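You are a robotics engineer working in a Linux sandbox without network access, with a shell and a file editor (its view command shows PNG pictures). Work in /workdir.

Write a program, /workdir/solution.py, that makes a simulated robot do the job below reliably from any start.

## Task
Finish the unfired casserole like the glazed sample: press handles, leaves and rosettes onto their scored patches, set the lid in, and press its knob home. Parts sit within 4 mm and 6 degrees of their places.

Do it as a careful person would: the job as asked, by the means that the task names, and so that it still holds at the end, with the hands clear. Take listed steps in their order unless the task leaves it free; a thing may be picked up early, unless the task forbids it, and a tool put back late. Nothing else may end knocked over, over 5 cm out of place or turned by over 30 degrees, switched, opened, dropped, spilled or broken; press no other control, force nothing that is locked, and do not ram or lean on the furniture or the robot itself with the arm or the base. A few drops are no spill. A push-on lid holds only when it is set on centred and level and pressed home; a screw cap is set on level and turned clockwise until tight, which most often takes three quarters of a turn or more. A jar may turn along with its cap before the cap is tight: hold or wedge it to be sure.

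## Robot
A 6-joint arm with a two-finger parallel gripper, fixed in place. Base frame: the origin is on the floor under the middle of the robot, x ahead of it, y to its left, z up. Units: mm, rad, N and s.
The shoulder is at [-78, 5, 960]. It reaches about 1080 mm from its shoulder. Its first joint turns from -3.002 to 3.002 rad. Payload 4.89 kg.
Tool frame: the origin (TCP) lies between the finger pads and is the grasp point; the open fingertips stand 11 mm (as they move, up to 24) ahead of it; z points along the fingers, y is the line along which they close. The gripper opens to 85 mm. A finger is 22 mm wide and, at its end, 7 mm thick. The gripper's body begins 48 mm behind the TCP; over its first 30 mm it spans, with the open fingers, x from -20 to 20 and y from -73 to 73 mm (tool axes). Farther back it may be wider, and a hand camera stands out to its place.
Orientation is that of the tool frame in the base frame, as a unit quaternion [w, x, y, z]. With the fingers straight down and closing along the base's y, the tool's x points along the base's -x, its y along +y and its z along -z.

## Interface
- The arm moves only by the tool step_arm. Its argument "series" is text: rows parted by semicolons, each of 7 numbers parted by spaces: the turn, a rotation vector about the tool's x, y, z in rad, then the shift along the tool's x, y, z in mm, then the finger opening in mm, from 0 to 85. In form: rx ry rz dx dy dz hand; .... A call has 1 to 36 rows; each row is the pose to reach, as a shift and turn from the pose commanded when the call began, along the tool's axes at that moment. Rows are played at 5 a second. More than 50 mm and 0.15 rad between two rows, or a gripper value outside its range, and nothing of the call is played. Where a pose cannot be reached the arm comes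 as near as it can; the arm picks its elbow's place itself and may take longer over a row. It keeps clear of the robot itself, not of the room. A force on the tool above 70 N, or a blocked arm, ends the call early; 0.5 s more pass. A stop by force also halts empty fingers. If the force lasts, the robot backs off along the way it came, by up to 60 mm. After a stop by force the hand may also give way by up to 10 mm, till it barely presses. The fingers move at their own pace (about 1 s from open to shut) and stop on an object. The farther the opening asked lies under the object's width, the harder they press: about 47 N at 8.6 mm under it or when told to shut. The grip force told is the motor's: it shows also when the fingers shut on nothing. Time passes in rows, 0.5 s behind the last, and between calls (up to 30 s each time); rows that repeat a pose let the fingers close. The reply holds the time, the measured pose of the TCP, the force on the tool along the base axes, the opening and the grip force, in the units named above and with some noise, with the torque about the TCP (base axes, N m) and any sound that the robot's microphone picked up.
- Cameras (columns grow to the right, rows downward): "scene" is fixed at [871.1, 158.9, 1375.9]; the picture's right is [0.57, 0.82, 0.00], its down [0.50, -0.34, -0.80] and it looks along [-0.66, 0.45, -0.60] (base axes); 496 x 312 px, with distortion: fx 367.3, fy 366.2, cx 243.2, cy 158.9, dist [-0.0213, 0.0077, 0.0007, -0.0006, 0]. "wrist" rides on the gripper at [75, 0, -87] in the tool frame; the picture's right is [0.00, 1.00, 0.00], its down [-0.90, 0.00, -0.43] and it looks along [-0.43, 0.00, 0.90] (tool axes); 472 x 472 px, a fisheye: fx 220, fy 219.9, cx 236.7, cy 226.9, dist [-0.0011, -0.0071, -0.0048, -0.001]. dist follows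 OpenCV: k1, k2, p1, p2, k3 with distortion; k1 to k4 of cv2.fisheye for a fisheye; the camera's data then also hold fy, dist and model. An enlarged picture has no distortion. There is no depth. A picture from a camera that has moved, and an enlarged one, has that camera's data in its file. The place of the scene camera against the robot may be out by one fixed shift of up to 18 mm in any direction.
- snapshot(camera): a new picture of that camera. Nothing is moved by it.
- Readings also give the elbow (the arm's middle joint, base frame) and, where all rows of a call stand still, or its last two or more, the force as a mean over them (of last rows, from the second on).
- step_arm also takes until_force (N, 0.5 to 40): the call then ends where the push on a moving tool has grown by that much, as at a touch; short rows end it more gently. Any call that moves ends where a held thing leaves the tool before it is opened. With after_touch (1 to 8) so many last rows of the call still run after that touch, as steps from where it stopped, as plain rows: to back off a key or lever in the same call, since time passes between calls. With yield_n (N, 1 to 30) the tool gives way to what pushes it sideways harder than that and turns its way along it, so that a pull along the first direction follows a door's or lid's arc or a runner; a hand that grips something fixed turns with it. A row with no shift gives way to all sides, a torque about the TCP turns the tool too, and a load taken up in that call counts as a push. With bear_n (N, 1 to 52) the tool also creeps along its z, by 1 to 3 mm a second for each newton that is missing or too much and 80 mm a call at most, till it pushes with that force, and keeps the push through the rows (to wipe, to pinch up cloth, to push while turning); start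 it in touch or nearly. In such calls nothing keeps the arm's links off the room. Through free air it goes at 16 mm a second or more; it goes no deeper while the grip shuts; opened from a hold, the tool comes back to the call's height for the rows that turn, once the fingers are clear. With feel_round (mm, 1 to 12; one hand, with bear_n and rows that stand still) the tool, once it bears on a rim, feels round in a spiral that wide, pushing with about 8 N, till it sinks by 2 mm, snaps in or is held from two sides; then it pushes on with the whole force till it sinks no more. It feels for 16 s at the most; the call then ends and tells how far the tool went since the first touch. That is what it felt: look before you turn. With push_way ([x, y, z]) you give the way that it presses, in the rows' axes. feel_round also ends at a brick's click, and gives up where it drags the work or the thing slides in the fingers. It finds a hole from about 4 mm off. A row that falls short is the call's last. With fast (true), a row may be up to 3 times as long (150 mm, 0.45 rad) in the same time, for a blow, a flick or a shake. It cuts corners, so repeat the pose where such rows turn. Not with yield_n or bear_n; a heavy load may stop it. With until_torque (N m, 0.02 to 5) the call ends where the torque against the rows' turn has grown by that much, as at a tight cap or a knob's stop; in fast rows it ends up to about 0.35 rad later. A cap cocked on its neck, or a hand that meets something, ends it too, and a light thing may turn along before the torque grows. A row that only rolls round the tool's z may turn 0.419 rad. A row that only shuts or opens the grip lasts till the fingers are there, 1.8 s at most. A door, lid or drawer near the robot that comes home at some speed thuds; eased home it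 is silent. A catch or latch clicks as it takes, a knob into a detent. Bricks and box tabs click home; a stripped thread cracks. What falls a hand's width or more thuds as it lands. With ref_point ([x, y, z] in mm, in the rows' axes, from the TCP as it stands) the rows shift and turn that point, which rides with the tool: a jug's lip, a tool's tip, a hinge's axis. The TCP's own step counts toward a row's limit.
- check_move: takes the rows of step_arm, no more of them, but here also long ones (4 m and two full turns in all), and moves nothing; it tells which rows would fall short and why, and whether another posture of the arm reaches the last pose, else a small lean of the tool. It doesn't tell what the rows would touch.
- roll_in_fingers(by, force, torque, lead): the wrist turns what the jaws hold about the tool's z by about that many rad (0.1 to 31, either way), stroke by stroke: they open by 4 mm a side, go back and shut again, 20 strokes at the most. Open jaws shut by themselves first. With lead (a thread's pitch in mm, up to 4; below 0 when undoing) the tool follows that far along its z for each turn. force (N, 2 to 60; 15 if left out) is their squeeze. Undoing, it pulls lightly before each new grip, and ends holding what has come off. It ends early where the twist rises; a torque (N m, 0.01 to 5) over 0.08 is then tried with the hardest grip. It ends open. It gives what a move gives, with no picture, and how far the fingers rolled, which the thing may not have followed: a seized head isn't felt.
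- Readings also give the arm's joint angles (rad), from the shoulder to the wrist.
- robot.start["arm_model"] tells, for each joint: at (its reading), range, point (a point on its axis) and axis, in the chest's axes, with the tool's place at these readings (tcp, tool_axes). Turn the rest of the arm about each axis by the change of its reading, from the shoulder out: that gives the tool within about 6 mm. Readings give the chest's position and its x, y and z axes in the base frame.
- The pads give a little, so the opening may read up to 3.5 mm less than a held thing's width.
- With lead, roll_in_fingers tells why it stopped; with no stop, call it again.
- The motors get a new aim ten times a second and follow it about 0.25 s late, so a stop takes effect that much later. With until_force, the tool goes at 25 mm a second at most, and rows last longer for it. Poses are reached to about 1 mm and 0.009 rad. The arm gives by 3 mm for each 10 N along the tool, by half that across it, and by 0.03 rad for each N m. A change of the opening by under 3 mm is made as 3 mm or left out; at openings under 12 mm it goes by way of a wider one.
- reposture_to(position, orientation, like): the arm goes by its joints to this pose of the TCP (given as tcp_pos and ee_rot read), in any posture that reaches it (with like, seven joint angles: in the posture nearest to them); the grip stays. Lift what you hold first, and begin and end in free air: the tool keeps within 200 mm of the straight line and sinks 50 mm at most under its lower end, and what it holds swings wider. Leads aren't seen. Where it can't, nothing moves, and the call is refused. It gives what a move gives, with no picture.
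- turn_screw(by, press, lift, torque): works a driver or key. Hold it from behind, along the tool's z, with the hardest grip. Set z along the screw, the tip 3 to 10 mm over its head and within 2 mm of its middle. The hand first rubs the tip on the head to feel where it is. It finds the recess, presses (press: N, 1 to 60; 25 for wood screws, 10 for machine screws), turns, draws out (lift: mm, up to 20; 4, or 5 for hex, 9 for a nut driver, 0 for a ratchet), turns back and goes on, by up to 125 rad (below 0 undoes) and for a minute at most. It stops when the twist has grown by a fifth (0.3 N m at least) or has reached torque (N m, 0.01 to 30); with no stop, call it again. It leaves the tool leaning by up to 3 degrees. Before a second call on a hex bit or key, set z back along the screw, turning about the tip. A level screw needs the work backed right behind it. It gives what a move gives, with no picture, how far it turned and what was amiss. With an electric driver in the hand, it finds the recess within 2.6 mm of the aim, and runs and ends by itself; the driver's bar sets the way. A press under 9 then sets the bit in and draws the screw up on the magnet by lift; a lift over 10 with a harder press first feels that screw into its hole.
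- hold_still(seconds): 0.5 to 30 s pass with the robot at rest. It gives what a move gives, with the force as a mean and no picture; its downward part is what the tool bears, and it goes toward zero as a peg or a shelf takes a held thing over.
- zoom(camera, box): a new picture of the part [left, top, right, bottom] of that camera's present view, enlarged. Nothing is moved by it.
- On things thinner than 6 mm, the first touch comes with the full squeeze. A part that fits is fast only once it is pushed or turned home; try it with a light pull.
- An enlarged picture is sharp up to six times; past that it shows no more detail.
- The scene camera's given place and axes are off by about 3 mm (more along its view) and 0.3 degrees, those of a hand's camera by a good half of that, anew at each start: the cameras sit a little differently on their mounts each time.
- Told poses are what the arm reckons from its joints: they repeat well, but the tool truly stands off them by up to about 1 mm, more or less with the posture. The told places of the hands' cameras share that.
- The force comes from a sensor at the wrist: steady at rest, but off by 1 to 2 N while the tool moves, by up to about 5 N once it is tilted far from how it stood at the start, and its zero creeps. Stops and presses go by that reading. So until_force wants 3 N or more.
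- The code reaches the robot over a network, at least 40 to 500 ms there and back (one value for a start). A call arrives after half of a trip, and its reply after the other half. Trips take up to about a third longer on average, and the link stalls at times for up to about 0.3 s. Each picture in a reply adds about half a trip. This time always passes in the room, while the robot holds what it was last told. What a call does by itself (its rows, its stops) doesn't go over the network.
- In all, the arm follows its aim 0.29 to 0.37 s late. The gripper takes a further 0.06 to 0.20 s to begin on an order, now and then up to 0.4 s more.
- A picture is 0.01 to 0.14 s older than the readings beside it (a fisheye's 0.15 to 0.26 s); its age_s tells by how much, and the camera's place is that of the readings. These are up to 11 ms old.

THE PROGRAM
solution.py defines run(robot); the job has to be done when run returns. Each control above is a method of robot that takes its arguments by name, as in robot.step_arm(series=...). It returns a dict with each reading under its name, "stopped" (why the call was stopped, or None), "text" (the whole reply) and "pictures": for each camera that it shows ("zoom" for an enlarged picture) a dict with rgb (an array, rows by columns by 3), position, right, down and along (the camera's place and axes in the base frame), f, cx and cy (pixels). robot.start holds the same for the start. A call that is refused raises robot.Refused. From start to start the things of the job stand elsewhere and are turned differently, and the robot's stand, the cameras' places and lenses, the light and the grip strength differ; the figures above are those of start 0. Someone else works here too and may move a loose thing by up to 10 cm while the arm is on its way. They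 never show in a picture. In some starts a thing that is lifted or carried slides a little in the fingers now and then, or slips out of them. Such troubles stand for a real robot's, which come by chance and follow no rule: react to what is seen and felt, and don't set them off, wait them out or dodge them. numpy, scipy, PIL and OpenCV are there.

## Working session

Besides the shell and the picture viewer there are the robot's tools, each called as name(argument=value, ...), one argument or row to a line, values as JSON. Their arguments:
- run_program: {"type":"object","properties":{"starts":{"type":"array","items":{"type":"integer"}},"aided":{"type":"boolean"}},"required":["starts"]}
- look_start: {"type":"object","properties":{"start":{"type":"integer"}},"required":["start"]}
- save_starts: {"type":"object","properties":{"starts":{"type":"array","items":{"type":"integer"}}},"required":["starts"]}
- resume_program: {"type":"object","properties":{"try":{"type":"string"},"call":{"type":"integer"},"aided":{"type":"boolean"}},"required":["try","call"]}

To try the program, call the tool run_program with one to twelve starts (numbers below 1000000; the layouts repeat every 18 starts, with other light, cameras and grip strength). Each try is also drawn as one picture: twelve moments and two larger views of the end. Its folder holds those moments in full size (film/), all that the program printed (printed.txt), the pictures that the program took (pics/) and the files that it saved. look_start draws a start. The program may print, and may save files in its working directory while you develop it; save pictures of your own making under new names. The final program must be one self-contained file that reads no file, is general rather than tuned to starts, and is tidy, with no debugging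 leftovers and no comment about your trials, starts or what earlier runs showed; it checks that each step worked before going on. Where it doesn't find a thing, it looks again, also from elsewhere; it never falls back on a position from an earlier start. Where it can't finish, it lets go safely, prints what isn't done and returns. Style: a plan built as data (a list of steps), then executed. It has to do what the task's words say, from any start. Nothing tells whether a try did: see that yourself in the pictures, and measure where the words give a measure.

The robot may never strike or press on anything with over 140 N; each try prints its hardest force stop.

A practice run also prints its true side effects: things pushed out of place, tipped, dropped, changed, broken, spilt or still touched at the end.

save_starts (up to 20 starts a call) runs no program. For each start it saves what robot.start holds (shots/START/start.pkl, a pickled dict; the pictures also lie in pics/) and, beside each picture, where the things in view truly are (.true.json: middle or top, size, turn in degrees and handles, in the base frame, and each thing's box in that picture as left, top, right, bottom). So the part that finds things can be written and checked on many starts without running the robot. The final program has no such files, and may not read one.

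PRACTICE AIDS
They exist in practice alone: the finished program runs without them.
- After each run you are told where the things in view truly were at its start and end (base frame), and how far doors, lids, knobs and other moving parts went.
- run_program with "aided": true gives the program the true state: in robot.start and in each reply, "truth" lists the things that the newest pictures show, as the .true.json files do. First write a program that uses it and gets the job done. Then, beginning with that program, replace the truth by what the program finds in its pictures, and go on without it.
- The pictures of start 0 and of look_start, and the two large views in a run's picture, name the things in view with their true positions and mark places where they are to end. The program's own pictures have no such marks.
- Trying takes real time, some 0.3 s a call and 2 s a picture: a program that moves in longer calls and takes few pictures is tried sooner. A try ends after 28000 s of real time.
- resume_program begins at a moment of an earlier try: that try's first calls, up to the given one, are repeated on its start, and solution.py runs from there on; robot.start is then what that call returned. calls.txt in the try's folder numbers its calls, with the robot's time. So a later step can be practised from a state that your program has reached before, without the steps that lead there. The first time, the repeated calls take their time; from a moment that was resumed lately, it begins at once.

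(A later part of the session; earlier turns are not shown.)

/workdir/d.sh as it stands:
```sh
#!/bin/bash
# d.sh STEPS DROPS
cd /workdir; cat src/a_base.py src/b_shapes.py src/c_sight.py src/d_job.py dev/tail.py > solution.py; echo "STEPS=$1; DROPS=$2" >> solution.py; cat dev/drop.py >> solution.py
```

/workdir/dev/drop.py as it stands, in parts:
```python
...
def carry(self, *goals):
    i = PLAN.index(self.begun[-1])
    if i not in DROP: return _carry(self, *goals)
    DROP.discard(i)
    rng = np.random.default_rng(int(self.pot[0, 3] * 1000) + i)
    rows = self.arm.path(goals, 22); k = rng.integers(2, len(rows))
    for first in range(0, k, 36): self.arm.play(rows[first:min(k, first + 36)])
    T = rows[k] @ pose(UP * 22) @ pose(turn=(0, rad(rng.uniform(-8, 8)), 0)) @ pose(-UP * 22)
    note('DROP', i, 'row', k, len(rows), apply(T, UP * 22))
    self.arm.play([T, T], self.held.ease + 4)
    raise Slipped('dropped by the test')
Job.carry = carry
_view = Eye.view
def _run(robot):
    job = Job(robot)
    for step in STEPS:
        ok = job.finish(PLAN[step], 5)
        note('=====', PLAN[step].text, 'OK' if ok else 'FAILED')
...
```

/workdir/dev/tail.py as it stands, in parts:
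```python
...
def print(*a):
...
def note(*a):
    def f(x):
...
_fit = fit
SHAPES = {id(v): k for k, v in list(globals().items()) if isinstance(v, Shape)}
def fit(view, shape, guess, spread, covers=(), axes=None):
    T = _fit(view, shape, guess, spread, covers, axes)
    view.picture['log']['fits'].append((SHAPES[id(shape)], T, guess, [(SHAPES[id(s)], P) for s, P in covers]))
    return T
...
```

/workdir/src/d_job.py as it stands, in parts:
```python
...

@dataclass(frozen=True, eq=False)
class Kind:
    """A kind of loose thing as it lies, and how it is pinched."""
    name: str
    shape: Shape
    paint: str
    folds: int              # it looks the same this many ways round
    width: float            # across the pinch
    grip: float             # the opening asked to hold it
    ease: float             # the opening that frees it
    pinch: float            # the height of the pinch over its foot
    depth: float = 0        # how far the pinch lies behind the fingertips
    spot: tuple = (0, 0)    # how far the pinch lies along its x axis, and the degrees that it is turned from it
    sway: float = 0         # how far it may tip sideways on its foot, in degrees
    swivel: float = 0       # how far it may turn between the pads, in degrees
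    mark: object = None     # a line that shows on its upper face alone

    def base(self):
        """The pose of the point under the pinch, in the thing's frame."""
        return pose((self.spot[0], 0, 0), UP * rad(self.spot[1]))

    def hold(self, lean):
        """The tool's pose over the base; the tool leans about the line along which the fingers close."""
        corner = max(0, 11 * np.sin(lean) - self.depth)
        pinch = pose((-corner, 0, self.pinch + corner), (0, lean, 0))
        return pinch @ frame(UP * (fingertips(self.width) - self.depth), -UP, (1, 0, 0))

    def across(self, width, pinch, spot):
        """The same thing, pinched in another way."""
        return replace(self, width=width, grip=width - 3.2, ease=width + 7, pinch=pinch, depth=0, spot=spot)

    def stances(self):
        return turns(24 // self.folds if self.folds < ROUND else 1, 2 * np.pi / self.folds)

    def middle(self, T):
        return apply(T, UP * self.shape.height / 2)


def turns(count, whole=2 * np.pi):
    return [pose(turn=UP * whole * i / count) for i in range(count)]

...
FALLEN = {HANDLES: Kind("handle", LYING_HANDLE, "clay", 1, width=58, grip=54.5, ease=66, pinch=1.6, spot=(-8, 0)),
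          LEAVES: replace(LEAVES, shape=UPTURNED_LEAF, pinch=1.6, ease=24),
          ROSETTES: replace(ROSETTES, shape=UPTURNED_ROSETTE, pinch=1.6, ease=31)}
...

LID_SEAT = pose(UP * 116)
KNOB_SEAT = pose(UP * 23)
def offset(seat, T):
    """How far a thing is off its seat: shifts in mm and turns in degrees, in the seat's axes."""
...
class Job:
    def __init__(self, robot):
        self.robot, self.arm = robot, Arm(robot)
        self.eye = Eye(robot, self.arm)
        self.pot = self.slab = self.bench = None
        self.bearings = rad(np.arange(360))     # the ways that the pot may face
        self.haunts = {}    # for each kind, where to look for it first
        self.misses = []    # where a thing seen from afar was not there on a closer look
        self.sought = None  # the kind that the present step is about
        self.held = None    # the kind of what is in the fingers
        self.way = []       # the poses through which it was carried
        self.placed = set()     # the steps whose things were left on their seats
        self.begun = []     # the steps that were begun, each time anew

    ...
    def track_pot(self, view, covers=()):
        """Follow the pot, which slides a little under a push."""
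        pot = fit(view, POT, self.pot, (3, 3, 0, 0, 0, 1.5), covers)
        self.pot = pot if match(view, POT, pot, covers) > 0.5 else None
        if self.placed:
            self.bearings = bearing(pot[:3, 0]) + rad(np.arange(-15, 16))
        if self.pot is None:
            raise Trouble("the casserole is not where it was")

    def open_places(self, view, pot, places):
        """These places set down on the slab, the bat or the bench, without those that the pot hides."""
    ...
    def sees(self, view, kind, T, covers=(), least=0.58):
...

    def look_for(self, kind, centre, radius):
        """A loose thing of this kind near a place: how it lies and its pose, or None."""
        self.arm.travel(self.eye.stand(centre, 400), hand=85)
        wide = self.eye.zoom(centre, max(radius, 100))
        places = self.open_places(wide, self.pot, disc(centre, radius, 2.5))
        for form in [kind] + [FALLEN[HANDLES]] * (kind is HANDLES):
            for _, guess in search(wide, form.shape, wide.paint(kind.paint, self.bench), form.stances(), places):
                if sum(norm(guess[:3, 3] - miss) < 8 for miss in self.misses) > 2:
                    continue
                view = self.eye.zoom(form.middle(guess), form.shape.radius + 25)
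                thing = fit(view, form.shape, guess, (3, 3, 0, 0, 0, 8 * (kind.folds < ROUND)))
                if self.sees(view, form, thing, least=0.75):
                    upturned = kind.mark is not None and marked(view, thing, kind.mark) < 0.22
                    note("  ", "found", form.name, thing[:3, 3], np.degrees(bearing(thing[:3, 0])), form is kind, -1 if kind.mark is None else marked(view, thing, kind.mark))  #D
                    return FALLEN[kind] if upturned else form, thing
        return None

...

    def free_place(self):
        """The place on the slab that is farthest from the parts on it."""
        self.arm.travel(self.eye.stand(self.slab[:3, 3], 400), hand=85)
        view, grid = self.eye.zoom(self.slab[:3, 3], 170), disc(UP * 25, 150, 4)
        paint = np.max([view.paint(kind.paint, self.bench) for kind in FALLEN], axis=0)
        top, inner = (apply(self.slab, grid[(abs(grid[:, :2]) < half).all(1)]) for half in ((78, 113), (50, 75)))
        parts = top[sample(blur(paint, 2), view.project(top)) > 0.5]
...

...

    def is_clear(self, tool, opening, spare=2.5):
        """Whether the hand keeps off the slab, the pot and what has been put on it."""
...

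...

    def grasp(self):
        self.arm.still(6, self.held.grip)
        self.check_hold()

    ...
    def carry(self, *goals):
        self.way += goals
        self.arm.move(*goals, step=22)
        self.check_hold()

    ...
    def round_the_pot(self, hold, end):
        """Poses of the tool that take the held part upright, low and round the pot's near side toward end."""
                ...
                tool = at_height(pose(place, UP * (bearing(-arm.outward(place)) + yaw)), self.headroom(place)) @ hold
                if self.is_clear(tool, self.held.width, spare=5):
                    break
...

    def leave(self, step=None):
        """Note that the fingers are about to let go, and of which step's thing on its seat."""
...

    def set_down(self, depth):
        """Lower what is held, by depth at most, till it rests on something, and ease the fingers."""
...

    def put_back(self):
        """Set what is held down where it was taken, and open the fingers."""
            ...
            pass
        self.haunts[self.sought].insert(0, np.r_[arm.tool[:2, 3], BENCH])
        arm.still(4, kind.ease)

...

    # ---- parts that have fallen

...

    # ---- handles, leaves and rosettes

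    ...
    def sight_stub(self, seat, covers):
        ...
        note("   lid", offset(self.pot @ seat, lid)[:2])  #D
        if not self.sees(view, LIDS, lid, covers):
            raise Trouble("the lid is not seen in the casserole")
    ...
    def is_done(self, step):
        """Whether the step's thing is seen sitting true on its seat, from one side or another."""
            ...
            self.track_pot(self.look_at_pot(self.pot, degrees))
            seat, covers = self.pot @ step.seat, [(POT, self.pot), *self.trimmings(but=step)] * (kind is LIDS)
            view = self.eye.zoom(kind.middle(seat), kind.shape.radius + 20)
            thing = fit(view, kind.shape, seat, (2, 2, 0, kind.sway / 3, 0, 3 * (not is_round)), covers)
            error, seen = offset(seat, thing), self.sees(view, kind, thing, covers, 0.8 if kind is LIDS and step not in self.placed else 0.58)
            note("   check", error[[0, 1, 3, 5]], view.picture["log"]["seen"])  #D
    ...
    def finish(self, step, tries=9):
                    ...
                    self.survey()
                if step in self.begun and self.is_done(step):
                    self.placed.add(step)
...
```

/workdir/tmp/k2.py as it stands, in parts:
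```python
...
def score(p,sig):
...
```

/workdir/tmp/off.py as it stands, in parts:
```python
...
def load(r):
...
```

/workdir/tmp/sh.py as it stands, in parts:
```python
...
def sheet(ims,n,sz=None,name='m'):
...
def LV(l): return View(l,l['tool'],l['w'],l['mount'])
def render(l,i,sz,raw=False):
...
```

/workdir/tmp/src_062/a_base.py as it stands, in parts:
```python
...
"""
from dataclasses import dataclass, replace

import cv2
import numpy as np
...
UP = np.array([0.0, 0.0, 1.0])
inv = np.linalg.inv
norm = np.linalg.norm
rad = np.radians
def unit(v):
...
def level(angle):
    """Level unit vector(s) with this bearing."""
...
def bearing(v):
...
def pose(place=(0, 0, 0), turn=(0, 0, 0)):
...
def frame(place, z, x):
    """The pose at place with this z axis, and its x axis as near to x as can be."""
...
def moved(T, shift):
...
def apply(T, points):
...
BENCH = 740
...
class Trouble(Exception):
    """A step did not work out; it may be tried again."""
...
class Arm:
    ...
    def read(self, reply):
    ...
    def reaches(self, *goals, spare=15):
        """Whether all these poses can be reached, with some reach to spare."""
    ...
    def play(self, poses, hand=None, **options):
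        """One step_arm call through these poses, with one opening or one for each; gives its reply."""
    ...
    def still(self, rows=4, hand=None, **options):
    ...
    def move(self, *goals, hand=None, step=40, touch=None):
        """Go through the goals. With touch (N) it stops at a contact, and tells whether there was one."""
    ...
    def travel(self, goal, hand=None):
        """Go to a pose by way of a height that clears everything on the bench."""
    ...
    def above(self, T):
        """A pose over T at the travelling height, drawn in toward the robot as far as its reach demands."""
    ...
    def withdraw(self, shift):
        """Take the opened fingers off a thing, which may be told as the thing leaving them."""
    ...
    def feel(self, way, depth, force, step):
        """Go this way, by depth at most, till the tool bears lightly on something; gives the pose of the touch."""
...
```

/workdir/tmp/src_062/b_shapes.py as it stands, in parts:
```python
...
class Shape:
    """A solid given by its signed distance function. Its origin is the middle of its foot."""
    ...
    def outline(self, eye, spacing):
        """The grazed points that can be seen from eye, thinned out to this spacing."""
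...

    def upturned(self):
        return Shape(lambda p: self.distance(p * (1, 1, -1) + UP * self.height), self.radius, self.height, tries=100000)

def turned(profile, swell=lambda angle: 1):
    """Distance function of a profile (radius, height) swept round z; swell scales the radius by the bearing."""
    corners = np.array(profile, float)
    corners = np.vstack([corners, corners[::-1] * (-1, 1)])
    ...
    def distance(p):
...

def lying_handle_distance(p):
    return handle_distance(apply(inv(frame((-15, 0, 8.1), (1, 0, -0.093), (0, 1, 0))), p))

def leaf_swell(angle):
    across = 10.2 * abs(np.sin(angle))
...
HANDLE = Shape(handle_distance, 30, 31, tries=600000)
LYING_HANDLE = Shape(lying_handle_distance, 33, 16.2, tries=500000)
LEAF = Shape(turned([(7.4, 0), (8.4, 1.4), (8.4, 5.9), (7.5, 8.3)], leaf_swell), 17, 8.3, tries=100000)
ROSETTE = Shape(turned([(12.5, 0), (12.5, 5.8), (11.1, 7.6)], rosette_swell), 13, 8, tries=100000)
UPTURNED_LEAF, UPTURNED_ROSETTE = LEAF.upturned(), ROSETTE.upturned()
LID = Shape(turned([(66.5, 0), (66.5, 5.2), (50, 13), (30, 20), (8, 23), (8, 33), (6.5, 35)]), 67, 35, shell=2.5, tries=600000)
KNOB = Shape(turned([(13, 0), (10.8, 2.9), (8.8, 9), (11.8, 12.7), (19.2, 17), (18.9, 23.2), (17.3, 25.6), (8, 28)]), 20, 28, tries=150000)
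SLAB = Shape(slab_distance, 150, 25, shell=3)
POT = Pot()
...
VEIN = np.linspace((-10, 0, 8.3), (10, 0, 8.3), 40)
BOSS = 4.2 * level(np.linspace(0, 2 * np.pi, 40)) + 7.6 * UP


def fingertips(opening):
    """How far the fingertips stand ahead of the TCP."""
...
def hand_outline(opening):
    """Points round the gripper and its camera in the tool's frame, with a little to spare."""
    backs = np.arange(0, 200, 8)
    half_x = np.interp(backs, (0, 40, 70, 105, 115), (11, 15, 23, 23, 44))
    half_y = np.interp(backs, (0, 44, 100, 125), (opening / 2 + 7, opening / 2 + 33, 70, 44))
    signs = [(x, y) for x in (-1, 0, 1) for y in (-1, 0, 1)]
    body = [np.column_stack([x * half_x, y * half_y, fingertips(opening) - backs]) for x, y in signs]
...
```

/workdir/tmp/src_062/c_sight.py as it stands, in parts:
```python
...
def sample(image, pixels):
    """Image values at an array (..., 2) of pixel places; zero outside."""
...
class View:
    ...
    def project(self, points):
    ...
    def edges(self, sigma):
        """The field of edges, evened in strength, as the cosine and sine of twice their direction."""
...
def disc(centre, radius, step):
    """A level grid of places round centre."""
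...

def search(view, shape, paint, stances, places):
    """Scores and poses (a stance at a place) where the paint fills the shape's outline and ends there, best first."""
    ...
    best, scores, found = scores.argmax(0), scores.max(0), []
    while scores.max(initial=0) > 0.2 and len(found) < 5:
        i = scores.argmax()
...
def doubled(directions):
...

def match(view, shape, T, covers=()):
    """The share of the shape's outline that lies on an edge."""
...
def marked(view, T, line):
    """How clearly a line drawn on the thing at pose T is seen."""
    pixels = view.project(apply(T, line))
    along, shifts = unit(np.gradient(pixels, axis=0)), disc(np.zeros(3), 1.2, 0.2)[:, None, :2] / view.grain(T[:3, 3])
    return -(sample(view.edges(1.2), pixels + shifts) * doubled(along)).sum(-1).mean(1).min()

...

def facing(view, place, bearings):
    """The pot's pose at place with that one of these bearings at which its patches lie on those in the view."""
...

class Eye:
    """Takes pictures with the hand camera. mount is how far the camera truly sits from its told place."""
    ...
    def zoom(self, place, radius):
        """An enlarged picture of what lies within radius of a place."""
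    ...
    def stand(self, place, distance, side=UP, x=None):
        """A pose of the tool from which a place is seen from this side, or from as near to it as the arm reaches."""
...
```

View /workdir/tmp/m.png

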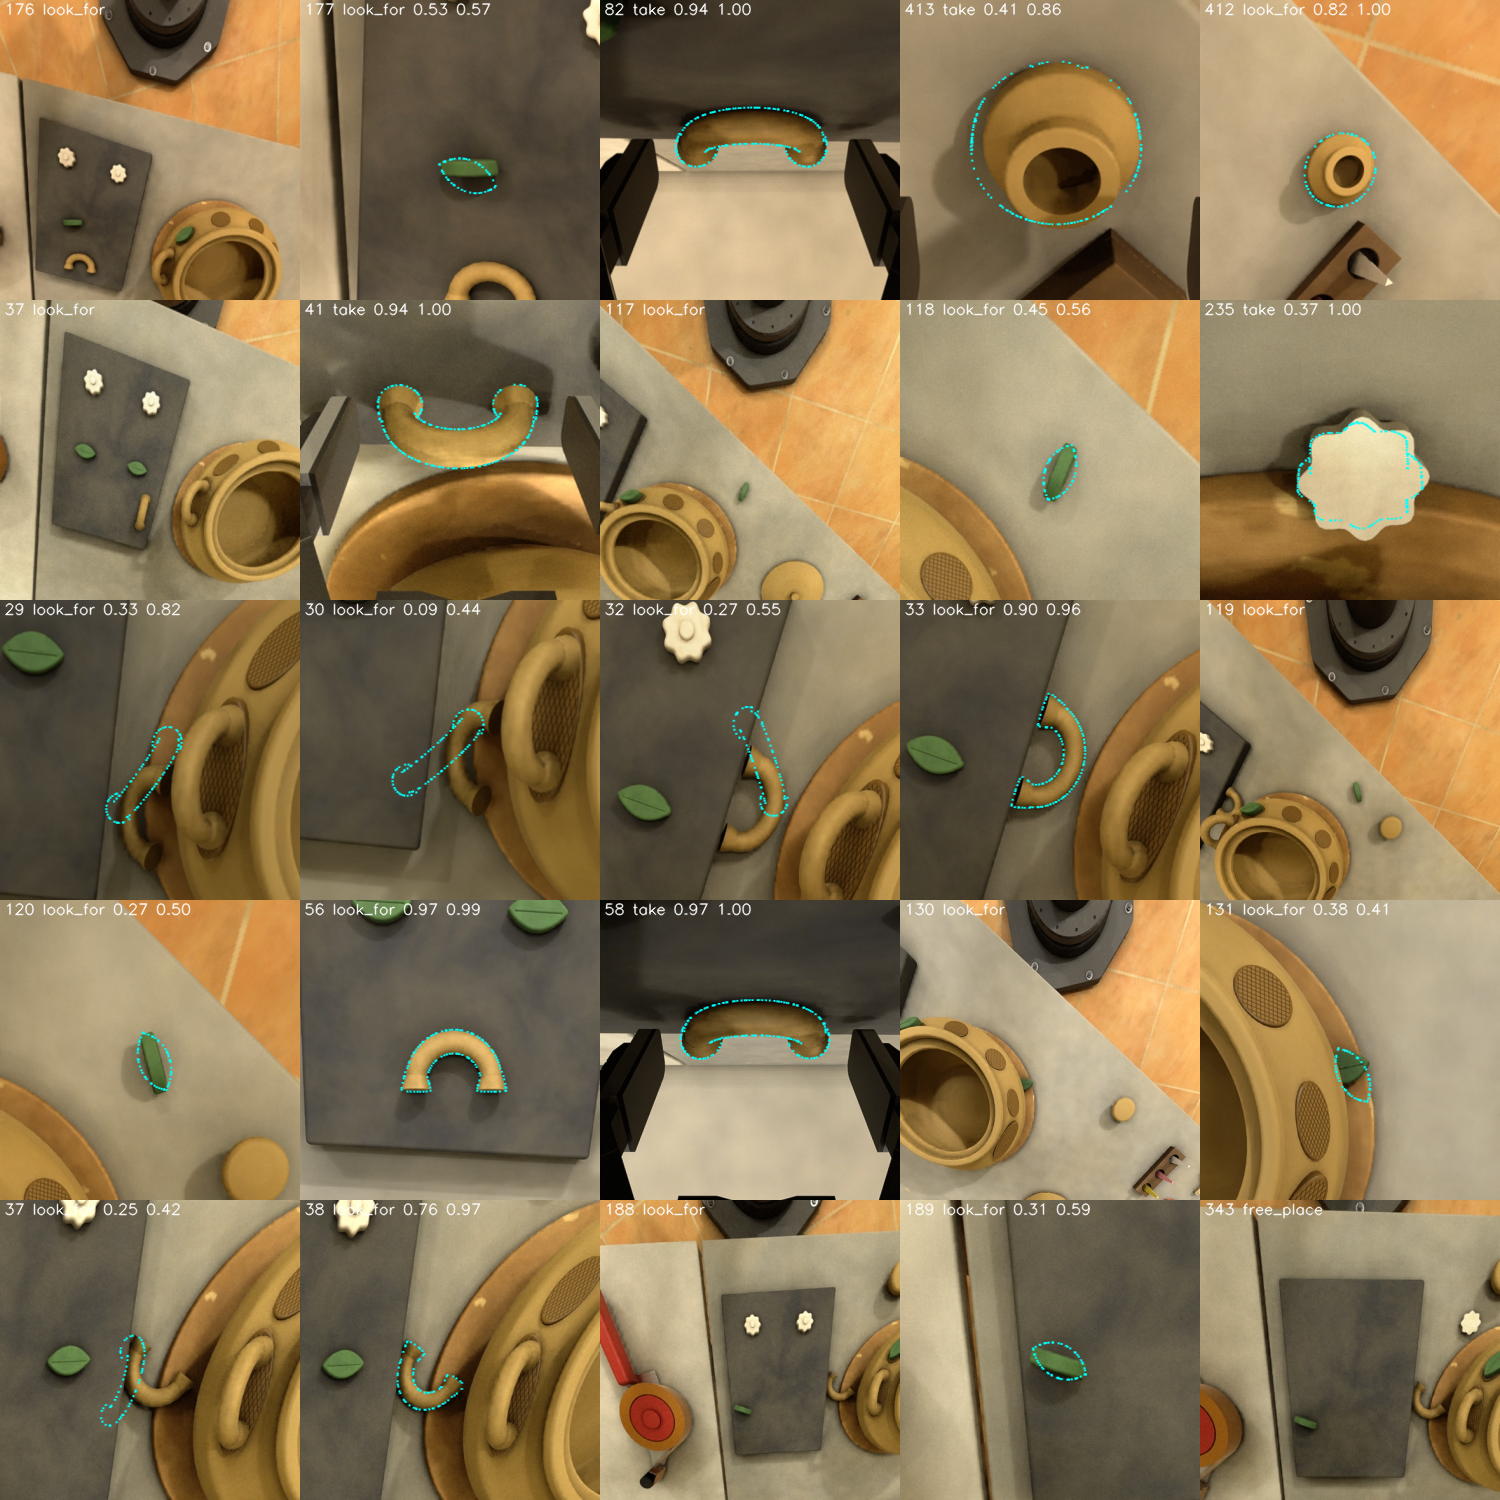

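```bash
cd /workdir; cp -r src tmp/src_068; python - <<'E'
def rep(a,b):
    global s
    assert s.count(a)==1,(s.count(a),a)
    s=s.replace(a,b)
def cut(a,b,new):
    global s
    i=s.index(a); j=s.index(b,i); s=s[:i]+new+s[j:]
# ---- shapes
p='src/b_shapes.py'; s=open(p).read()
cut("    def upturned(self):","\n\ndef turned(",'''    def resting(self, degrees):
        """Its pose on a level top when it is tipped sideways by so much, with its top toward x."""
        T = pose(turn=(0, rad(degrees), 0)) @ pose(-UP * self.height / 2, UP * np.pi / 2)
        return moved(T, -UP * apply(T, self.points)[:, 2].min())
''')
cut("def lying_handle_distance","def leaf_swell","")
rep("LYING_HANDLE = Shape(lying_handle_distance, 33, 16.2, tries=500000)\n","")
rep("UPTURNED_LEAF, UPTURNED_ROSETTE = LEAF.upturned(), ROSETTE.upturned()\n","")
rep('''BOSS = 4.2 * level(np.linspace(0, 2 * np.pi, 40)) + 7.6 * UP
''','''BOSS = 4.2 * level(np.linspace(0, 2 * np.pi, 40)) + 7.6 * UP
GALLERY = 60 * level(np.linspace(0, 2 * np.pi, 120)) + 115 * UP
''')
s=s[:s.index("    signs = [(x, y)")]+'''    inner_y = np.interp(backs, (50, 70), (opening / 2, 20))
    body = [np.column_stack([x * half_x, y, fingertips(opening) - backs])
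            for x in (-1, 0, 1) for y in (-half_y, -inner_y, inner_y, half_y)]
    return np.vstack([*body, *product((61, 81, 101), (-20, 0, 20), (-120, -80))])
'''
rep("backs = np.arange(0, 200, 8)","backs = np.r_[0:24:4, 24:200:8]")
open(p,'w').write(s)
p='src/a_base.py'; s=open(p).read()
rep("from dataclasses import dataclass, replace\n","from dataclasses import dataclass, replace\nfrom itertools import product\n")
open(p,'w').write(s)
# ---- sight
p='src/c_sight.py'; s=open(p).read()
cut("def fit(view","def match(",'''def fit(views, shape, guess, spread, covers=(), axes=None):
    """The pose near guess that best lays the shape's outline on the edges in the views.

    spread tells how far the guess may be out, along (mm) and about (degrees) the axes, which default to its own.
    """
    rng, scale = np.random.default_rng(0), np.r_[spread[:3], rad(spread[3:])]
    axes, freedoms = guess if axes is None else axes, np.diag(scale)[scale > 0]

    def placed(change):
        return axes @ pose(*np.split(change @ freedoms, 2)) @ inv(axes) @ guess

    def scorer(view, start, sigma):
        points, pixels, outward = view.outline(shape, placed(start), covers)
        slopes = [100 * (view.project(apply(placed(start + d), points)) - pixels) for d in 0.01 * np.eye(len(start))]
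        return lambda changes: np.tensordot(
            sample(view.edges(sigma), pixels + np.tensordot(changes - start, slopes, 1)), doubled(outward))

    best, scatter, count = np.zeros(len(freedoms)), np.eye(len(freedoms)), 2000
    for sigma in (5, 2.5, 1.2, 0):
        scorers = [scorer(view, best, sigma) for view in views]
        for _ in range(3):
            changes = np.vstack([best, rng.multivariate_normal(best, scatter, count)])
            scores = sum(score(changes) for score in scorers)
            elite = changes[np.argsort(0.01 * max(scores.max(), 1) * (changes ** 2).sum(1) - scores)[:20]]
            best, count = elite[0], 300
            scatter = 0.25 * scatter + (elite - best).T @ (elite - best) / len(elite)
    return placed(best)


''')
cut("def facing(","class Eye",'''def facing(view, pot, spots):
    """The pot, turned so that its scored patches and these spots (a paint and a place on it) lie as in the view."""
    rings = np.array([apply(seat, ring) for seat, ring, _ in POT.patches])

    def misfit(T):
        pixels = view.project(apply(T, rings))
        along = unit(np.roll(pixels, 1, 1) - np.roll(pixels, -1, 1)).reshape(-1, 2)
        painted = sum(sample(paint, view.project(apply(T, place))) for paint, place in spots)
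        return (sample(view.edges(1.2), pixels.reshape(-1, 2)) * doubled(along)).sum() - 60 * painted
    return min((pot @ pose(turn=UP * angle) for angle in rad(np.arange(360))), key=misfit)


''')
open(p,'w').write(s)
p='dev/tail.py'; s=open(p).read()
rep('''def fit(view, shape, guess, spread, covers=(), axes=None):
    T = _fit(view, shape, guess, spread, covers, axes)
    view.picture''','''def fit(views, shape, guess, spread, covers=(), axes=None):
    T = _fit(views, shape, guess, spread, covers, axes)
    for view in views: view.picture''')
open(p,'w').write(s)
E
cat > tmp/t2.py <<'E'
exec(open('/workdir/tmp/sh.py').read().split("if __name__")[0])
def turns(count, whole=2*np.pi): return [pose(turn=UP*whole*i/count) for i in range(count)]
cases=[('068_start102',29,HANDLE),('068_start103',32,HANDLE),('068_start105',37,HANDLE),('068_start100',177,LEAF),('068_start101',118,LEAF),('068_start104',131,LEAF),('068_start100',412,KNOB),('068_start101',235,ROSETTE)]
R={id(HANDLE):(0,95),id(LEAF):(0,90,180),id(KNOB):(0,70,180),id(ROSETTE):(0,90,180)}
ims=[]
for r,i,sh in cases:
    L=load(r); l=L[i]; v=LV(l); g=l['fits'][-1][2]
    pot=[T for k in L[:i] for s,T,_,_ in k['fits'] if s=='POT'][-1]
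    cov=[(POT,pot)]; t=time.time(); out=[]
    for d in R[id(sh)]:
        for tu in turns(12):
            G=moved(tu@sh.resting(d),g[:3,3])
            T=fit([v],sh,G,(sh.radius/4,sh.radius/4,0,15,15,15),cov,axes=pose(apply(G,UP*sh.height/2)))
            out.append((match(v,sh,T,cov),d,T))
    out.sort(key=lambda o:-o[0])
    print(r,i,round(time.time()-t,1),[(round(m,2),d,round(np.degrees(np.arccos(T[2,2])))) for m,d,T in out[:5]])
    l['fits']=[({id(HANDLE):'HANDLE',id(LEAF):'LEAF',id(KNOB):'KNOB',id(ROSETTE):'ROSETTE'}[id(sh)],out[0][2],g,[('POT',pot)])]
    ims.append(render(l,i,350))
sheet(ims,4)
E
python tmp/t2.py | sed 's/np.float64//g'
```

```text
068_start102 29 0.5 [((0.87), 95, 56), ((0.8), 0, 35), ((0.8), 95, 73), ((0.58), 95, 63), ((0.57), 95, 96)]
068_start103 32 0.5 [((0.89), 95, 55), ((0.85), 95, 107), ((0.72), 0, 60), ((0.71), 0, 58), ((0.69), 95, 113)]
068_start105 37 0.4 [((0.89), 95, 106), ((0.83), 95, 74), ((0.75), 95, 103), ((0.58), 95, 91), ((0.54), 95, 104)]
068_start100 177 0.5 [((1.0), 90, 90), ((1.0), 90, 89), ((1.0), 90, 90), ((0.98), 90, 90), ((0.69), 0, 38)]
068_start101 118 0.5 [((1.0), 90, 90), ((1.0), 90, 90), ((0.98), 90, 90), ((0.98), 90, 91), ((0.98), 90, 90)]
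068_start104 131 0.5 [((1.0), 0, 7), ((0.96), 180, 172), ((0.93), 0, 2), ((0.93), 180, 172), ((0.89), 180, 142)]
068_start100 412 0.6 [((0.99), 180, 179), ((0.98), 0, 10), ((0.98), 0, 12), ((0.98), 180, 179), ((0.98), 180, 179)]
068_start101 235 0.9 [((0.67), 90, 104), ((0.66), 90, 104), ((0.64), 90, 74), ((0.58), 90, 51), ((0.58), 90, 115)]
```

View /workdir/tmp/m.png

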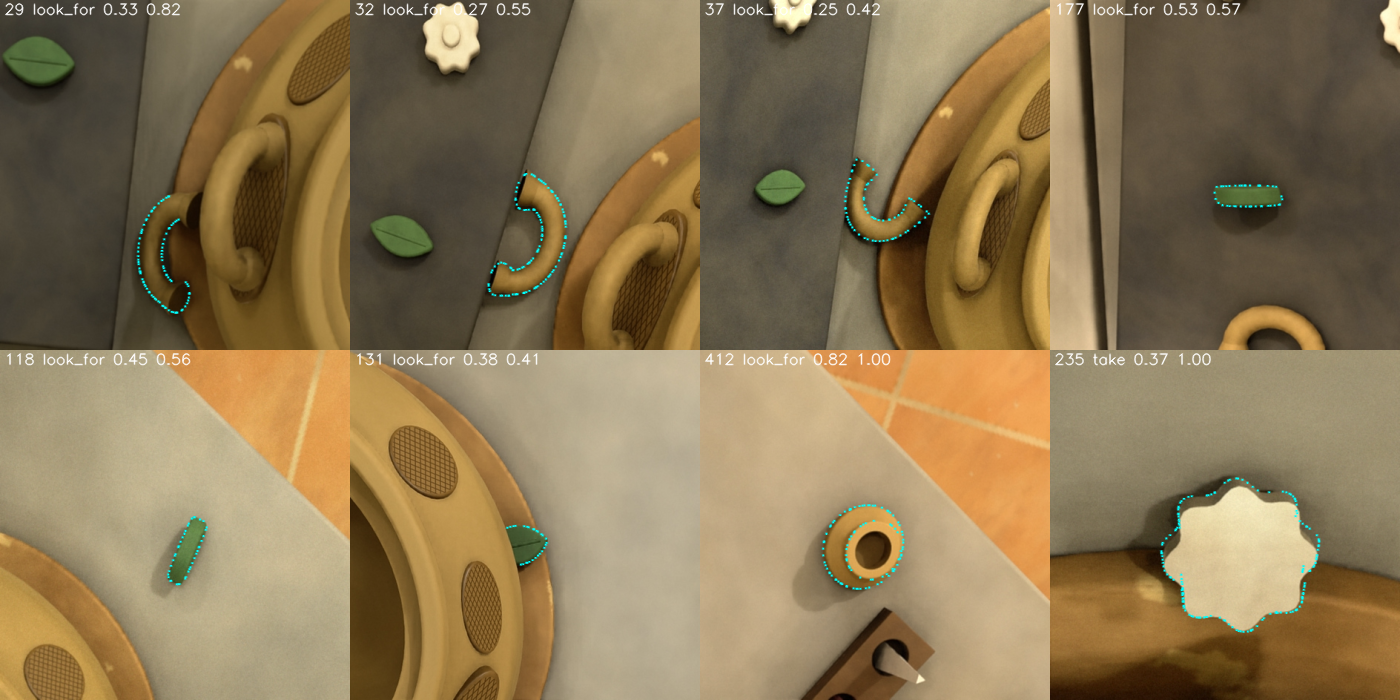

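```bash
cd /workdir; python - <<'E'
import re
def rep(a,b):
    global s
    assert s.count(a)==1,(s.count(a),a)
    s=s.replace(a,b)
def cut(a,b,new):
    global s
    i=s.index(a); j=s.index(b,i); s=s[:i]+new+s[j:]
p='src/d_job.py'; s=open(p).read()
s=re.sub(r"\bfit\(view,","fit([view],",s)
cut("@dataclass(frozen=True, eq=False)\nclass Kind","LID_SEAT =",'''@dataclass(frozen=True, eq=False)
class Kind:
    """A kind of loose thing, and how it is pinched when it stands upright."""
    name: str
    shape: Shape
    paint: str
    folds: int              # it looks the same this many ways round
    width: float            # across the pinch
    grip: float             # the opening asked to hold it
    ease: float             # the opening that frees it
    pinch: float            # the height of the pinch over its foot
    depth: float = 0        # how far the pinch lies behind the fingertips
    sway: float = 0         # how far it may tip sideways on its foot, in degrees
    swivel: float = 0       # how far it may turn between the pads, in degrees
    mark: object = None     # a line that shows on its upper face alone
    tips: tuple = (0,)      # by how many degrees it may lie tipped over

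    def hold(self, lean):
        """The tool's pose in the thing's frame; the tool leans about the line along which the fingers close."""
        corner = max(0, 11 * np.sin(lean) - self.depth)
        pinch = pose((-corner, 0, self.pinch + corner), (0, lean, 0))
        return pinch @ frame(UP * (fingertips(self.width) - self.depth), -UP, (1, 0, 0))

    def stances(self):
        return turns(24 // self.folds if self.folds < ROUND else 1, 2 * np.pi / self.folds)

    def rests(self):
        """The poses in which it may lie, each with the degrees that it is tipped."""
        return [(tip, turn @ rest) for tip in self.tips for rest in [self.shape.resting(tip)] for turn in turns(12)]

    def middle(self, T):
        return apply(T, UP * self.shape.height / 2)


def turns(count, whole=2 * np.pi):
    return [pose(turn=UP * whole * i / count) for i in range(count)]


ROUND = 12
HANDLES = Kind("handle", HANDLE, "clay", 2, width=11.2, grip=8.4, ease=15.4, pinch=25, depth=13, sway=4, swivel=0.7,
               tips=(0, 95))
LEAVES = Kind("leaf", LEAF, "green", 2, width=16.8, grip=14, ease=22, pinch=2.2, swivel=2, mark=VEIN,
              tips=(0, 90, 180))
ROSETTES = Kind("rosette", ROSETTE, "white", 8, width=24, grip=21, ease=27.4, pinch=2.8, swivel=3, mark=BOSS,
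                tips=(0, 90, 180))
LIDS = Kind("lid", LID, "clay", ROUND, width=15.6, grip=0, ease=36, pinch=25)
KNOBS = Kind("knob", KNOB, "clay", ROUND, width=37.2, grip=0, ease=56, pinch=20, depth=10, tips=(0, 70, 180))


def arch_pinch(along, about):
    spoke = np.array([np.cos(along), 0, np.sin(along)])
    way = np.sin(about) * spoke + (0, np.cos(about), 0)
    return 3.5 * UP + spoke * (21.2 - 2.3 * np.sin(about) ** 2), way, 11.4 + 4.6 * np.sin(about)


# Where a fallen thing may be pinched: the middle of the pinch, its direction and its width.
PINCHES = {HANDLES: [(1.5 * UP, level(0), 56), *(arch_pinch(along, about) for along in rad([45, 90, 135])
                                                 for about in rad(np.arange(0, 180, 15)))],
           LEAVES: [(4 * UP, level(0), 31.5), (4 * UP, level(np.pi / 2), 16.8), (4 * UP, UP, 8.3)],
           ROSETTES: [(4 * UP, UP, 10), *((4 * UP, way, 23.5) for way in level(rad(np.arange(0, 180, 22.5))))],
           LIDS: [(29 * UP, way, 15.6) for way in level(rad(np.arange(0, 180, 30)))],
           KNOBS: [(20 * UP, way, 37.2) for way in level(rad(np.arange(0, 180, 15)))]}

''')
rep('''        self.bearings = rad(np.arange(360))     # the ways that the pot may face
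''','')
rep('''        if self.placed:
            self.bearings = bearing(pot[:3, 0]) + rad(np.arange(-15, 16))
''','')
rep("pot = facing(view, fit([view], POT, pot, (8, 8, 0, 0, 0, 0))[:3, 3], self.bearings)",
"""spots = [(view.paint(step.kind.paint, self.bench), step.kind.middle(step.seat)) for step in self.placed]
        pot = facing(view, fit([view], POT, pot, (8, 8, 0, 0, 0, 0)), spots)""")
rep('''        self.begun = [] ''','''        self.chance = np.random.default_rng(0)
        self.begun = [] ''')
cut("    def look_for(","    def free_place(",'''    def look_for(self, kind, centre):
        """A loose thing of this kind near a place: its pose and whether it stands upright, or None."""
        self.arm.travel(self.eye.stand(centre, 400), hand=85)
        wide = self.eye.zoom(centre, 195)
        paint, places = wide.paint(kind.paint, self.bench), self.open_places(wide, self.pot, disc(centre, 195, 2.5))
        for _, guess in search(wide, kind.shape, paint, kind.stances(), places):
            view = self.eye.zoom(kind.middle(guess), kind.shape.radius + 25)
            thing = fit([view], kind.shape, guess, (3, 3, 0, 0, 0, 8 * (kind.folds < ROUND)))
            face_up = kind.mark is None or marked(view, thing, kind.mark)
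            if face_up and self.sees(view, kind, thing, least=0.85) and not self.missed(thing):
                note("  ", "found", kind.name, thing[:3, 3], np.degrees(bearing(thing[:3, 0])))  #D
                return thing, True
        spots = [T[:3, 3] for _, T in search(wide, kind.shape, paint, kind.stances(), places, least=0.12)]
        if kind.folds == ROUND and norm((centre - self.pot[:3, 3])[:2]) < 90:
            spots.insert(0, np.r_[centre[:2], BENCH + 125])
        for spot, view in [(spot, self.eye.zoom(spot, kind.shape.radius + 35)) for spot in spots]:
            thing = self.locate(kind, spot, view)
            if thing is not None and self.missed(thing) < 4:
                return thing, False
        return None

    def missed(self, thing):
        """How often the fingers have gone for something at this pose in vain."""
        return sum(norm(thing[:3, 3] - miss) < 8 for miss in self.misses)

    def locate(self, kind, spot, view):
        """The pose of a thing that lies anyhow near a spot, from a view of it and two more; None if it isn't there."""
        shape, covers, views = kind.shape, self.solids(), [view]

        def refit(T, across, up, tilt):
            return fit(views, shape, T, (across, across, up, tilt, tilt, tilt), covers, pose(kind.middle(T)))

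        def merit(T):
            marks = [marked(v, T, kind.mark) for v in views
                     if kind.mark is not None and unit(v.eye - T[:3, 3]) @ T[:3, 2] > 0.3]
            return np.mean([match(v, shape, T, covers) for v in views]) + 0.2 * any(marks) - 0.1 * bool(marks)

        guesses = [refit(moved(rest, spot + self.chance.normal(0, shape.radius / 5, 3) * (1, 1, 0)), shape.radius / 4, 0, 15)
                   for _, rest in kind.rests() * (6 // len(kind.tips))]
        guesses = [T for T in guesses if self.sees(view, kind, T, covers, least=0.65)]
        if not guesses:
            return None
        middle = kind.middle(max(guesses, key=merit))
        for side in level(bearing(middle - self.pot[:3, 3]) + rad([50, -50])):
            self.arm.travel(self.eye.stand(middle, 360, unit(side + 1.3 * UP)))
            views.append(self.eye.zoom(middle, shape.radius + 30))
        thing = refit(max((refit(T, 2, 6, 12) for T in guesses), key=merit), 1, 1, 4)
        note("  ", "locate", kind.name, kind.middle(thing), np.degrees(np.arccos(thing[2, 2])), merit(thing), [match(v, shape, thing, covers) for v in views])  #D
        return thing if merit(thing) > 0.7 and self.sees(view, kind, thing, covers) else None

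    def find(self, kind):
        """Look for a loose thing of this kind where it is likely to be, then all round the pot."""
        ring = self.pot[:3, 3] + 220 * level(bearing(self.pot[:3, 0]) + rad([0, 60, -60, 120, -120]))
        for centre in [*self.haunts[kind], *ring]:
            found = self.look_for(kind, centre)
            if found:
                return found
        raise Trouble(f"no loose {kind.name} was found")

''')
rep("for kind in FALLEN], axis=0)","for kind in (HANDLES, LEAVES, ROSETTES)], axis=0)")
cut("    def is_clear(","    def grasp(",'''    def solids(self, but=None):
        """The shapes and poses of the slab, the pot and what has been put on it, but for one step's thing."""
        trimmings = [(step.kind.shape, self.pot @ step.seat) for step in self.placed - {but}]
        return [(SLAB, self.slab), (POT, self.pot), *trimmings]

    def room(self, tool, opening):
        """How far the hand keeps off the bench and the solids."""
        hand = apply(tool, hand_outline(opening))
        return min(hand[:, 2].min() - BENCH, *(shape.distance(apply(inv(T), hand)).min() for shape, T in self.solids()))

    def handiest(self, T, count, hold, rise, opening=None):
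        """T turned by a count-th of a turn or several, to where the arm holds it best and can lift it; or None."""
        options = sorted((T @ turn for turn in turns(count)), key=lambda P: P[:3, 0] @ self.arm.outward(P[:3, 3]))
        return next((P for P in options[:max(2, count // 2)]
                     if (opening is None or self.room(moved(P @ hold, UP), opening) > 3)
                     and self.arm.reaches(P @ hold, P @ pose(UP * rise) @ hold)), None)

    def plan_hold(self, kind, thing, seat):
        """The hold with the least lean, and how the upright thing and its seat are turned for it; or None."""
        for lean in rad([0, 10, 15, 20, 25, 30, 35]):
            hold, is_round = kind.hold(lean), kind.folds == ROUND
            start = self.handiest(thing, kind.folds, hold, 145 if is_round else 60, kind.width + 14)
            end = self.handiest(seat, ROUND if is_round else 2, hold, 45)
            if start is not None and end is not None:
                return hold, start, end
        return None

    def take(self, kind, hold, thing):
        """Go down to an upright thing, looking at it twice on the way, and pinch it."""
        self.arm.travel(moved(thing @ hold, UP * 38), hand=kind.width + 14)
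        for last in (False, True):
            view = self.eye.zoom(kind.middle(thing), kind.shape.radius + 15)
            seen = fit([view], kind.shape, thing, (2.5, 2.5, 0, 0, 0, 4 * (kind.folds < ROUND)))
            if not self.sees(view, kind, seen, least=0.5) or last and norm(offset(thing, seen)[:2]) > 2.5:
                raise Trouble(f"the {kind.name} is not where it was")
            thing = seen
            if not last and self.arm.move(moved(thing @ hold, UP * 30), thing @ hold, step=5, touch=5):
                raise Trouble(f"the fingers met something beside the {kind.name}")
        self.held, self.way = kind, [self.arm.aim]
        self.grasp()
        note(kind.name, "at", thing[:3, 3], "lean", np.degrees(np.arccos(-hold[2, 2])), self.arm.width, self.arm.squeeze)  #D

    def pick(self, step):
        """Find the step's thing and take it. Gives the tool's pose in its frame, and its seat in the pot's frame."""
        self.sought = kind = step.kind
        for _ in range(5):
            thing, upright = self.find(kind)
            plan = upright and self.plan_hold(kind, thing, self.pot @ step.seat)
            self.misses.append(thing[:3, 3])
            self.remember(thing[:3, 3])
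            if plan:
                hold, start, end = plan
                self.take(kind, hold, start)
                self.misses.pop()
                return hold, inv(self.pot) @ end
            self.set_right(kind, thing)
            self.misses.pop()
        raise Trouble(f"the {kind.name} cannot be set upright")

    def remember(self, place):
        """Note a place at which to look first for what is sought."""
        others = [haunt for haunt in self.haunts[self.sought] if norm((haunt - place)[:2]) > 30]
        self.haunts[self.sought] = [np.r_[place[:2], BENCH], *others]

''')
rep("if self.is_clear(tool, self.held.width, spare=5):","if self.room(tool, self.held.width) > 5:")
rep("self.haunts[self.sought].insert(0, np.r_[arm.tool[:2, 3], BENCH])","self.remember(apply(arm.tool, UP * fingertips(arm.width)))")
cut("    def set_down(","    def put_back(","")
cut("    # ---- parts that have fallen","    # ---- handles, leaves",'''    # ---- things that have fallen

    def strain(self, tool):
        """How far the hand leans, in degrees; endless where it leans too far or away from the robot."""
        lean = np.degrees(np.arccos(np.clip(-tool[2, 2], -1, 1)))
        return lean if lean < 54 and tool[:3, 2] @ self.arm.outward(tool[:3, 3]) > -0.2 else np.inf

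    def grips(self, kind, thing):
        """The ways to pinch a thing as it lies: a cost, the tool's pose in the thing's frame, and the width."""
        pads = ((0, 4), (6, 3), (-6, 3), (8.5, 1.5), (-8.5, 1.5))
        for (middle, way, width), turn, (aside, depth) in product(PINCHES[kind], rad(np.arange(0, 360, 7.5)), pads):
            for sign in (1, -1):
                jaws = frame(middle, sign * way, np.roll(way, 1)) @ pose(turn=UP * turn) @ pose(turn=(np.pi / 2, 0, 0))
                hold = jaws @ pose((aside, 0, depth - fingertips(width)))
                tool, fingers = thing @ hold, apply(hold, hand_outline(width + 8))
                if self.strain(tool) < 90 and kind.shape.distance(fingers).min() > 0.5:
                    room = min(self.room(T, width + 8) for T in (tool, *self.way_out(tool)))
                    if room > 0.8:
                        yield self.strain(tool) / 3 + abs(aside) - 4 * min(room, 6), hold, width

    def way_out(self, tool):
        return [moved(tool @ pose(-back * UP), up * UP) for back, up in ((10, 2), (25, 8), (45, 20), (45, 60))]

    def set_right(self, kind, thing):
        """Pinch a thing as it lies, and set it down on a free place of the slab, as nearly upright as the hand can."""
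        arm, place, plans = self.arm, self.free_place(), []
        ends = [(tip, frame(place, UP, -arm.outward(place)) @ rest) for tip, rest in kind.rests()]
        for (cost, hold, width), (tip, end) in product(self.grips(kind, thing), ends):
            if self.strain(end @ hold) < 90:
                drop = max(0, place[2] - apply(end @ hold, hand_outline(width))[:, 2].min())
                cost += tip + 10 * end[:3, 2] @ arm.outward(place) + self.strain(end @ hold) / 3 + 0.4 * drop ** 2
                plans.append((cost + self.chance.normal(0, 2), thing @ hold, moved(end @ hold, drop * UP), width))
        plan = next((plan for plan in sorted(plans, key=lambda plan: plan[0])[:400]
                     if self.room(moved(plan[2], 4 * UP), plan[3] + 8) > 3
                     and arm.reaches(plan[1], plan[2], *self.way_out(plan[1])[-1:], spare=5)), None)
        if plan is None:
            raise Trouble(f"the {kind.name} cannot be pinched as it lies")
        _, start, end, width = plan
        note("   regrasp", len(plans), plan[0], "lean", self.strain(start), self.strain(end), "w", width, "tip", np.degrees(np.arccos(np.clip((end @ inv(start) @ thing)[2, 2], -1, 1))), "room", self.room(start, width + 8))  #D
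        way_in = self.way_out(start)[::-1]
        arm.travel(way_in[0], hand=width + 8)
        if arm.move(*way_in[1:], start, step=5, touch=4) and norm((arm.tool - start)[:3, 3]) > 2:
            raise Trouble(f"the fingers met something beside the {kind.name}")
        self.held, self.way = replace(kind, width=width, grip=width - 6, ease=width + 8), [arm.aim]
        arm.still(6, self.held.grip)
        self.held = replace(self.held, width=arm.width)
        note("   width", arm.width, arm.squeeze)  #D
        self.carry(*self.way_out(start))
        base = frame(apply(arm.aim, UP * fingertips(width)) - 45 * UP, UP, -arm.outward(start[:3, 3]))
        over = frame(place, UP, -arm.outward(place))
        route = self.round_the_pot(inv(base) @ arm.aim, over) if kind.folds < ROUND else [arm.above(arm.aim), arm.above(end)]
        self.carry(*route, moved(end, 60 * UP), moved(end, 10 * UP))
        touch = arm.feel(-UP, 20, force=2.5, step=1)
        self.remember(place)
        self.leave()
        arm.play([touch] * 5, width + 10)
        for T in self.way_out(touch)[-2:]:
            arm.withdraw((T - arm.aim)[:3, 3])

''')
rep("[(POT, self.pot), *self.trimmings(but=step)] * (kind is LIDS)","self.solids(but=step) * (kind is LIDS)")
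rep("self.sees(view, kind, thing, covers, 0.8 if kind is LIDS and step not in self.placed else 0.58)","self.sees(view, kind, thing, covers) and not (kind is LIDS and marked(view, self.pot, GALLERY))")
rep("if not self.sees(view, LIDS, lid, covers):","if marked(view, self.pot, GALLERY) or not self.sees(view, LIDS, lid, covers):")
rep("if step in self.begun and self.is_done(step):","if step in (self.placed if step.kind is KNOBS else self.begun) and self.is_done(step):")
open(p,'w').write(s)
p='src/c_sight.py'; s=open(p).read()
rep("def search(view, shape, paint, stances, places):","def search(view, shape, paint, stances, places, least=0.2):")
rep("scores.max(initial=0) > 0.2","scores.max(initial=0) > least")
rep('"""How clearly a line drawn on the thing at pose T is seen."""','"""Whether a line on the thing at pose T is seen."""')
rep("    return -(sample(view.edges(1.2), pixels + shifts) * doubled(along)).sum(-1).mean(1).min()",
"""    view.picture.setdefault("log", {})["mark"] = -(sample(view.edges(1.2), pixels + shifts) * doubled(along)).sum(-1).mean(1).min()  #D
    return (sample(view.edges(1.2), pixels + shifts) * doubled(along)).sum(-1).mean(1).min() < -0.22""")
open(p,'w').write(s)
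E
cat > tmp/t3.py <<'E'
exec(open('/workdir/tmp/sh.py').read().split("if __name__")[0])
for r in sorted(glob.glob('runs/06[28]_*')):
    L=load(r[5:]); out=[]
    for i,l in enumerate(L):
        for s,T,g,c in l['fits']:
            if s=='POT': pot=T
        if (l['tag'].startswith('is_done') and l['fits'][-1][0]=='LID') or l['tag'].startswith('sight_stub'):
            v=LV(l); marked(v,pot,GALLERY); out.append(f"{i}:{l['log']['mark']:.2f}")
    print(r,*out)
E
python tmp/t3.py
```

```text
runs/062_start18
runs/062_start19 93:0.06 100:0.01 116:0.05 118:0.06
runs/062_start20 91:0.06 98:-0.00 114:0.04
runs/062_start21 93:0.05 100:0.00 116:0.03
runs/062_start22 95:0.06 102:0.01 118:0.05
runs/062_start23
runs/068_start100 390:0.73 392:0.66 400:0.08
runs/068_start101 308:0.72 310:0.60
runs/068_start102 520:0.72 522:0.64 543:0.72 545:0.64 568:0.73 570:0.63
runs/068_start103 286:0.78 288:0.65 318:0.79 320:0.65
runs/068_start104 235:0.76 237:0.70
runs/068_start105 382:0.74 384:0.68
```

```bash
cd /workdir; cat > tmp/ed.py <<'E'
class F:
    def __init__(s,p): s.p='/workdir/'+p; s.s=open(s.p).read()
    def __enter__(s): return s
    def __exit__(s,t,*a):
        if t is None: open(s.p,'w').write(s.s)
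    def rep(s,a,b):
        assert s.s.count(a)==1,(s.s.count(a),a); s.s=s.s.replace(a,b)
    def cut(s,a,b,new):
        i=s.s.index(a); j=s.s.index(b,i); s.s=s.s[:i]+new+s.s[j:]
E
python - <<'E'
exec(open('tmp/ed.py').read())
with F('src/d_job.py') as f:
    f.rep('''        spots = [T[:3, 3] for _, T in search(wide, kind.shape, paint, kind.stances(), places, least=0.12)]
''','''        guesses = search(wide, kind.shape, paint, [rest for _, rest in kind.rests()], places, least=0.12)
        spots = [np.r_[kind.middle(T)[:2], apply(T, kind.shape.points)[:, 2].min()] for _, T in guesses]
''')
with F('dev/drop.py') as f:
    f.rep("    note('DROP'","    self.way += goals\n    note('DROP'")
    f.rep("rng.uniform(-8, 8)","rng.uniform(-8, 8) * 0")
    f.rep("_view = Eye.view\n",'''_zoom = Eye.zoom
TRUTH = []
_locate = Job.locate
def locate(self, kind, spot, view):
    T = _locate(self, kind, spot, view)
    if T is not None:
        ts = self.robot.snapshot(camera='wrist').get('truth', [])
        if ts:
            t = min(ts, key=lambda t: norm(np.array(t['centre']) - kind.middle(T)))
            note('     truly', t['name'], kind.middle(T) - t['centre'])
    return T
Job.locate = locate
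''')
    f.rep("PLAN[step], 5)","PLAN[step], 5)")
E
./d.sh "range(8)" "range(8)"
```

```text
(no output)
```

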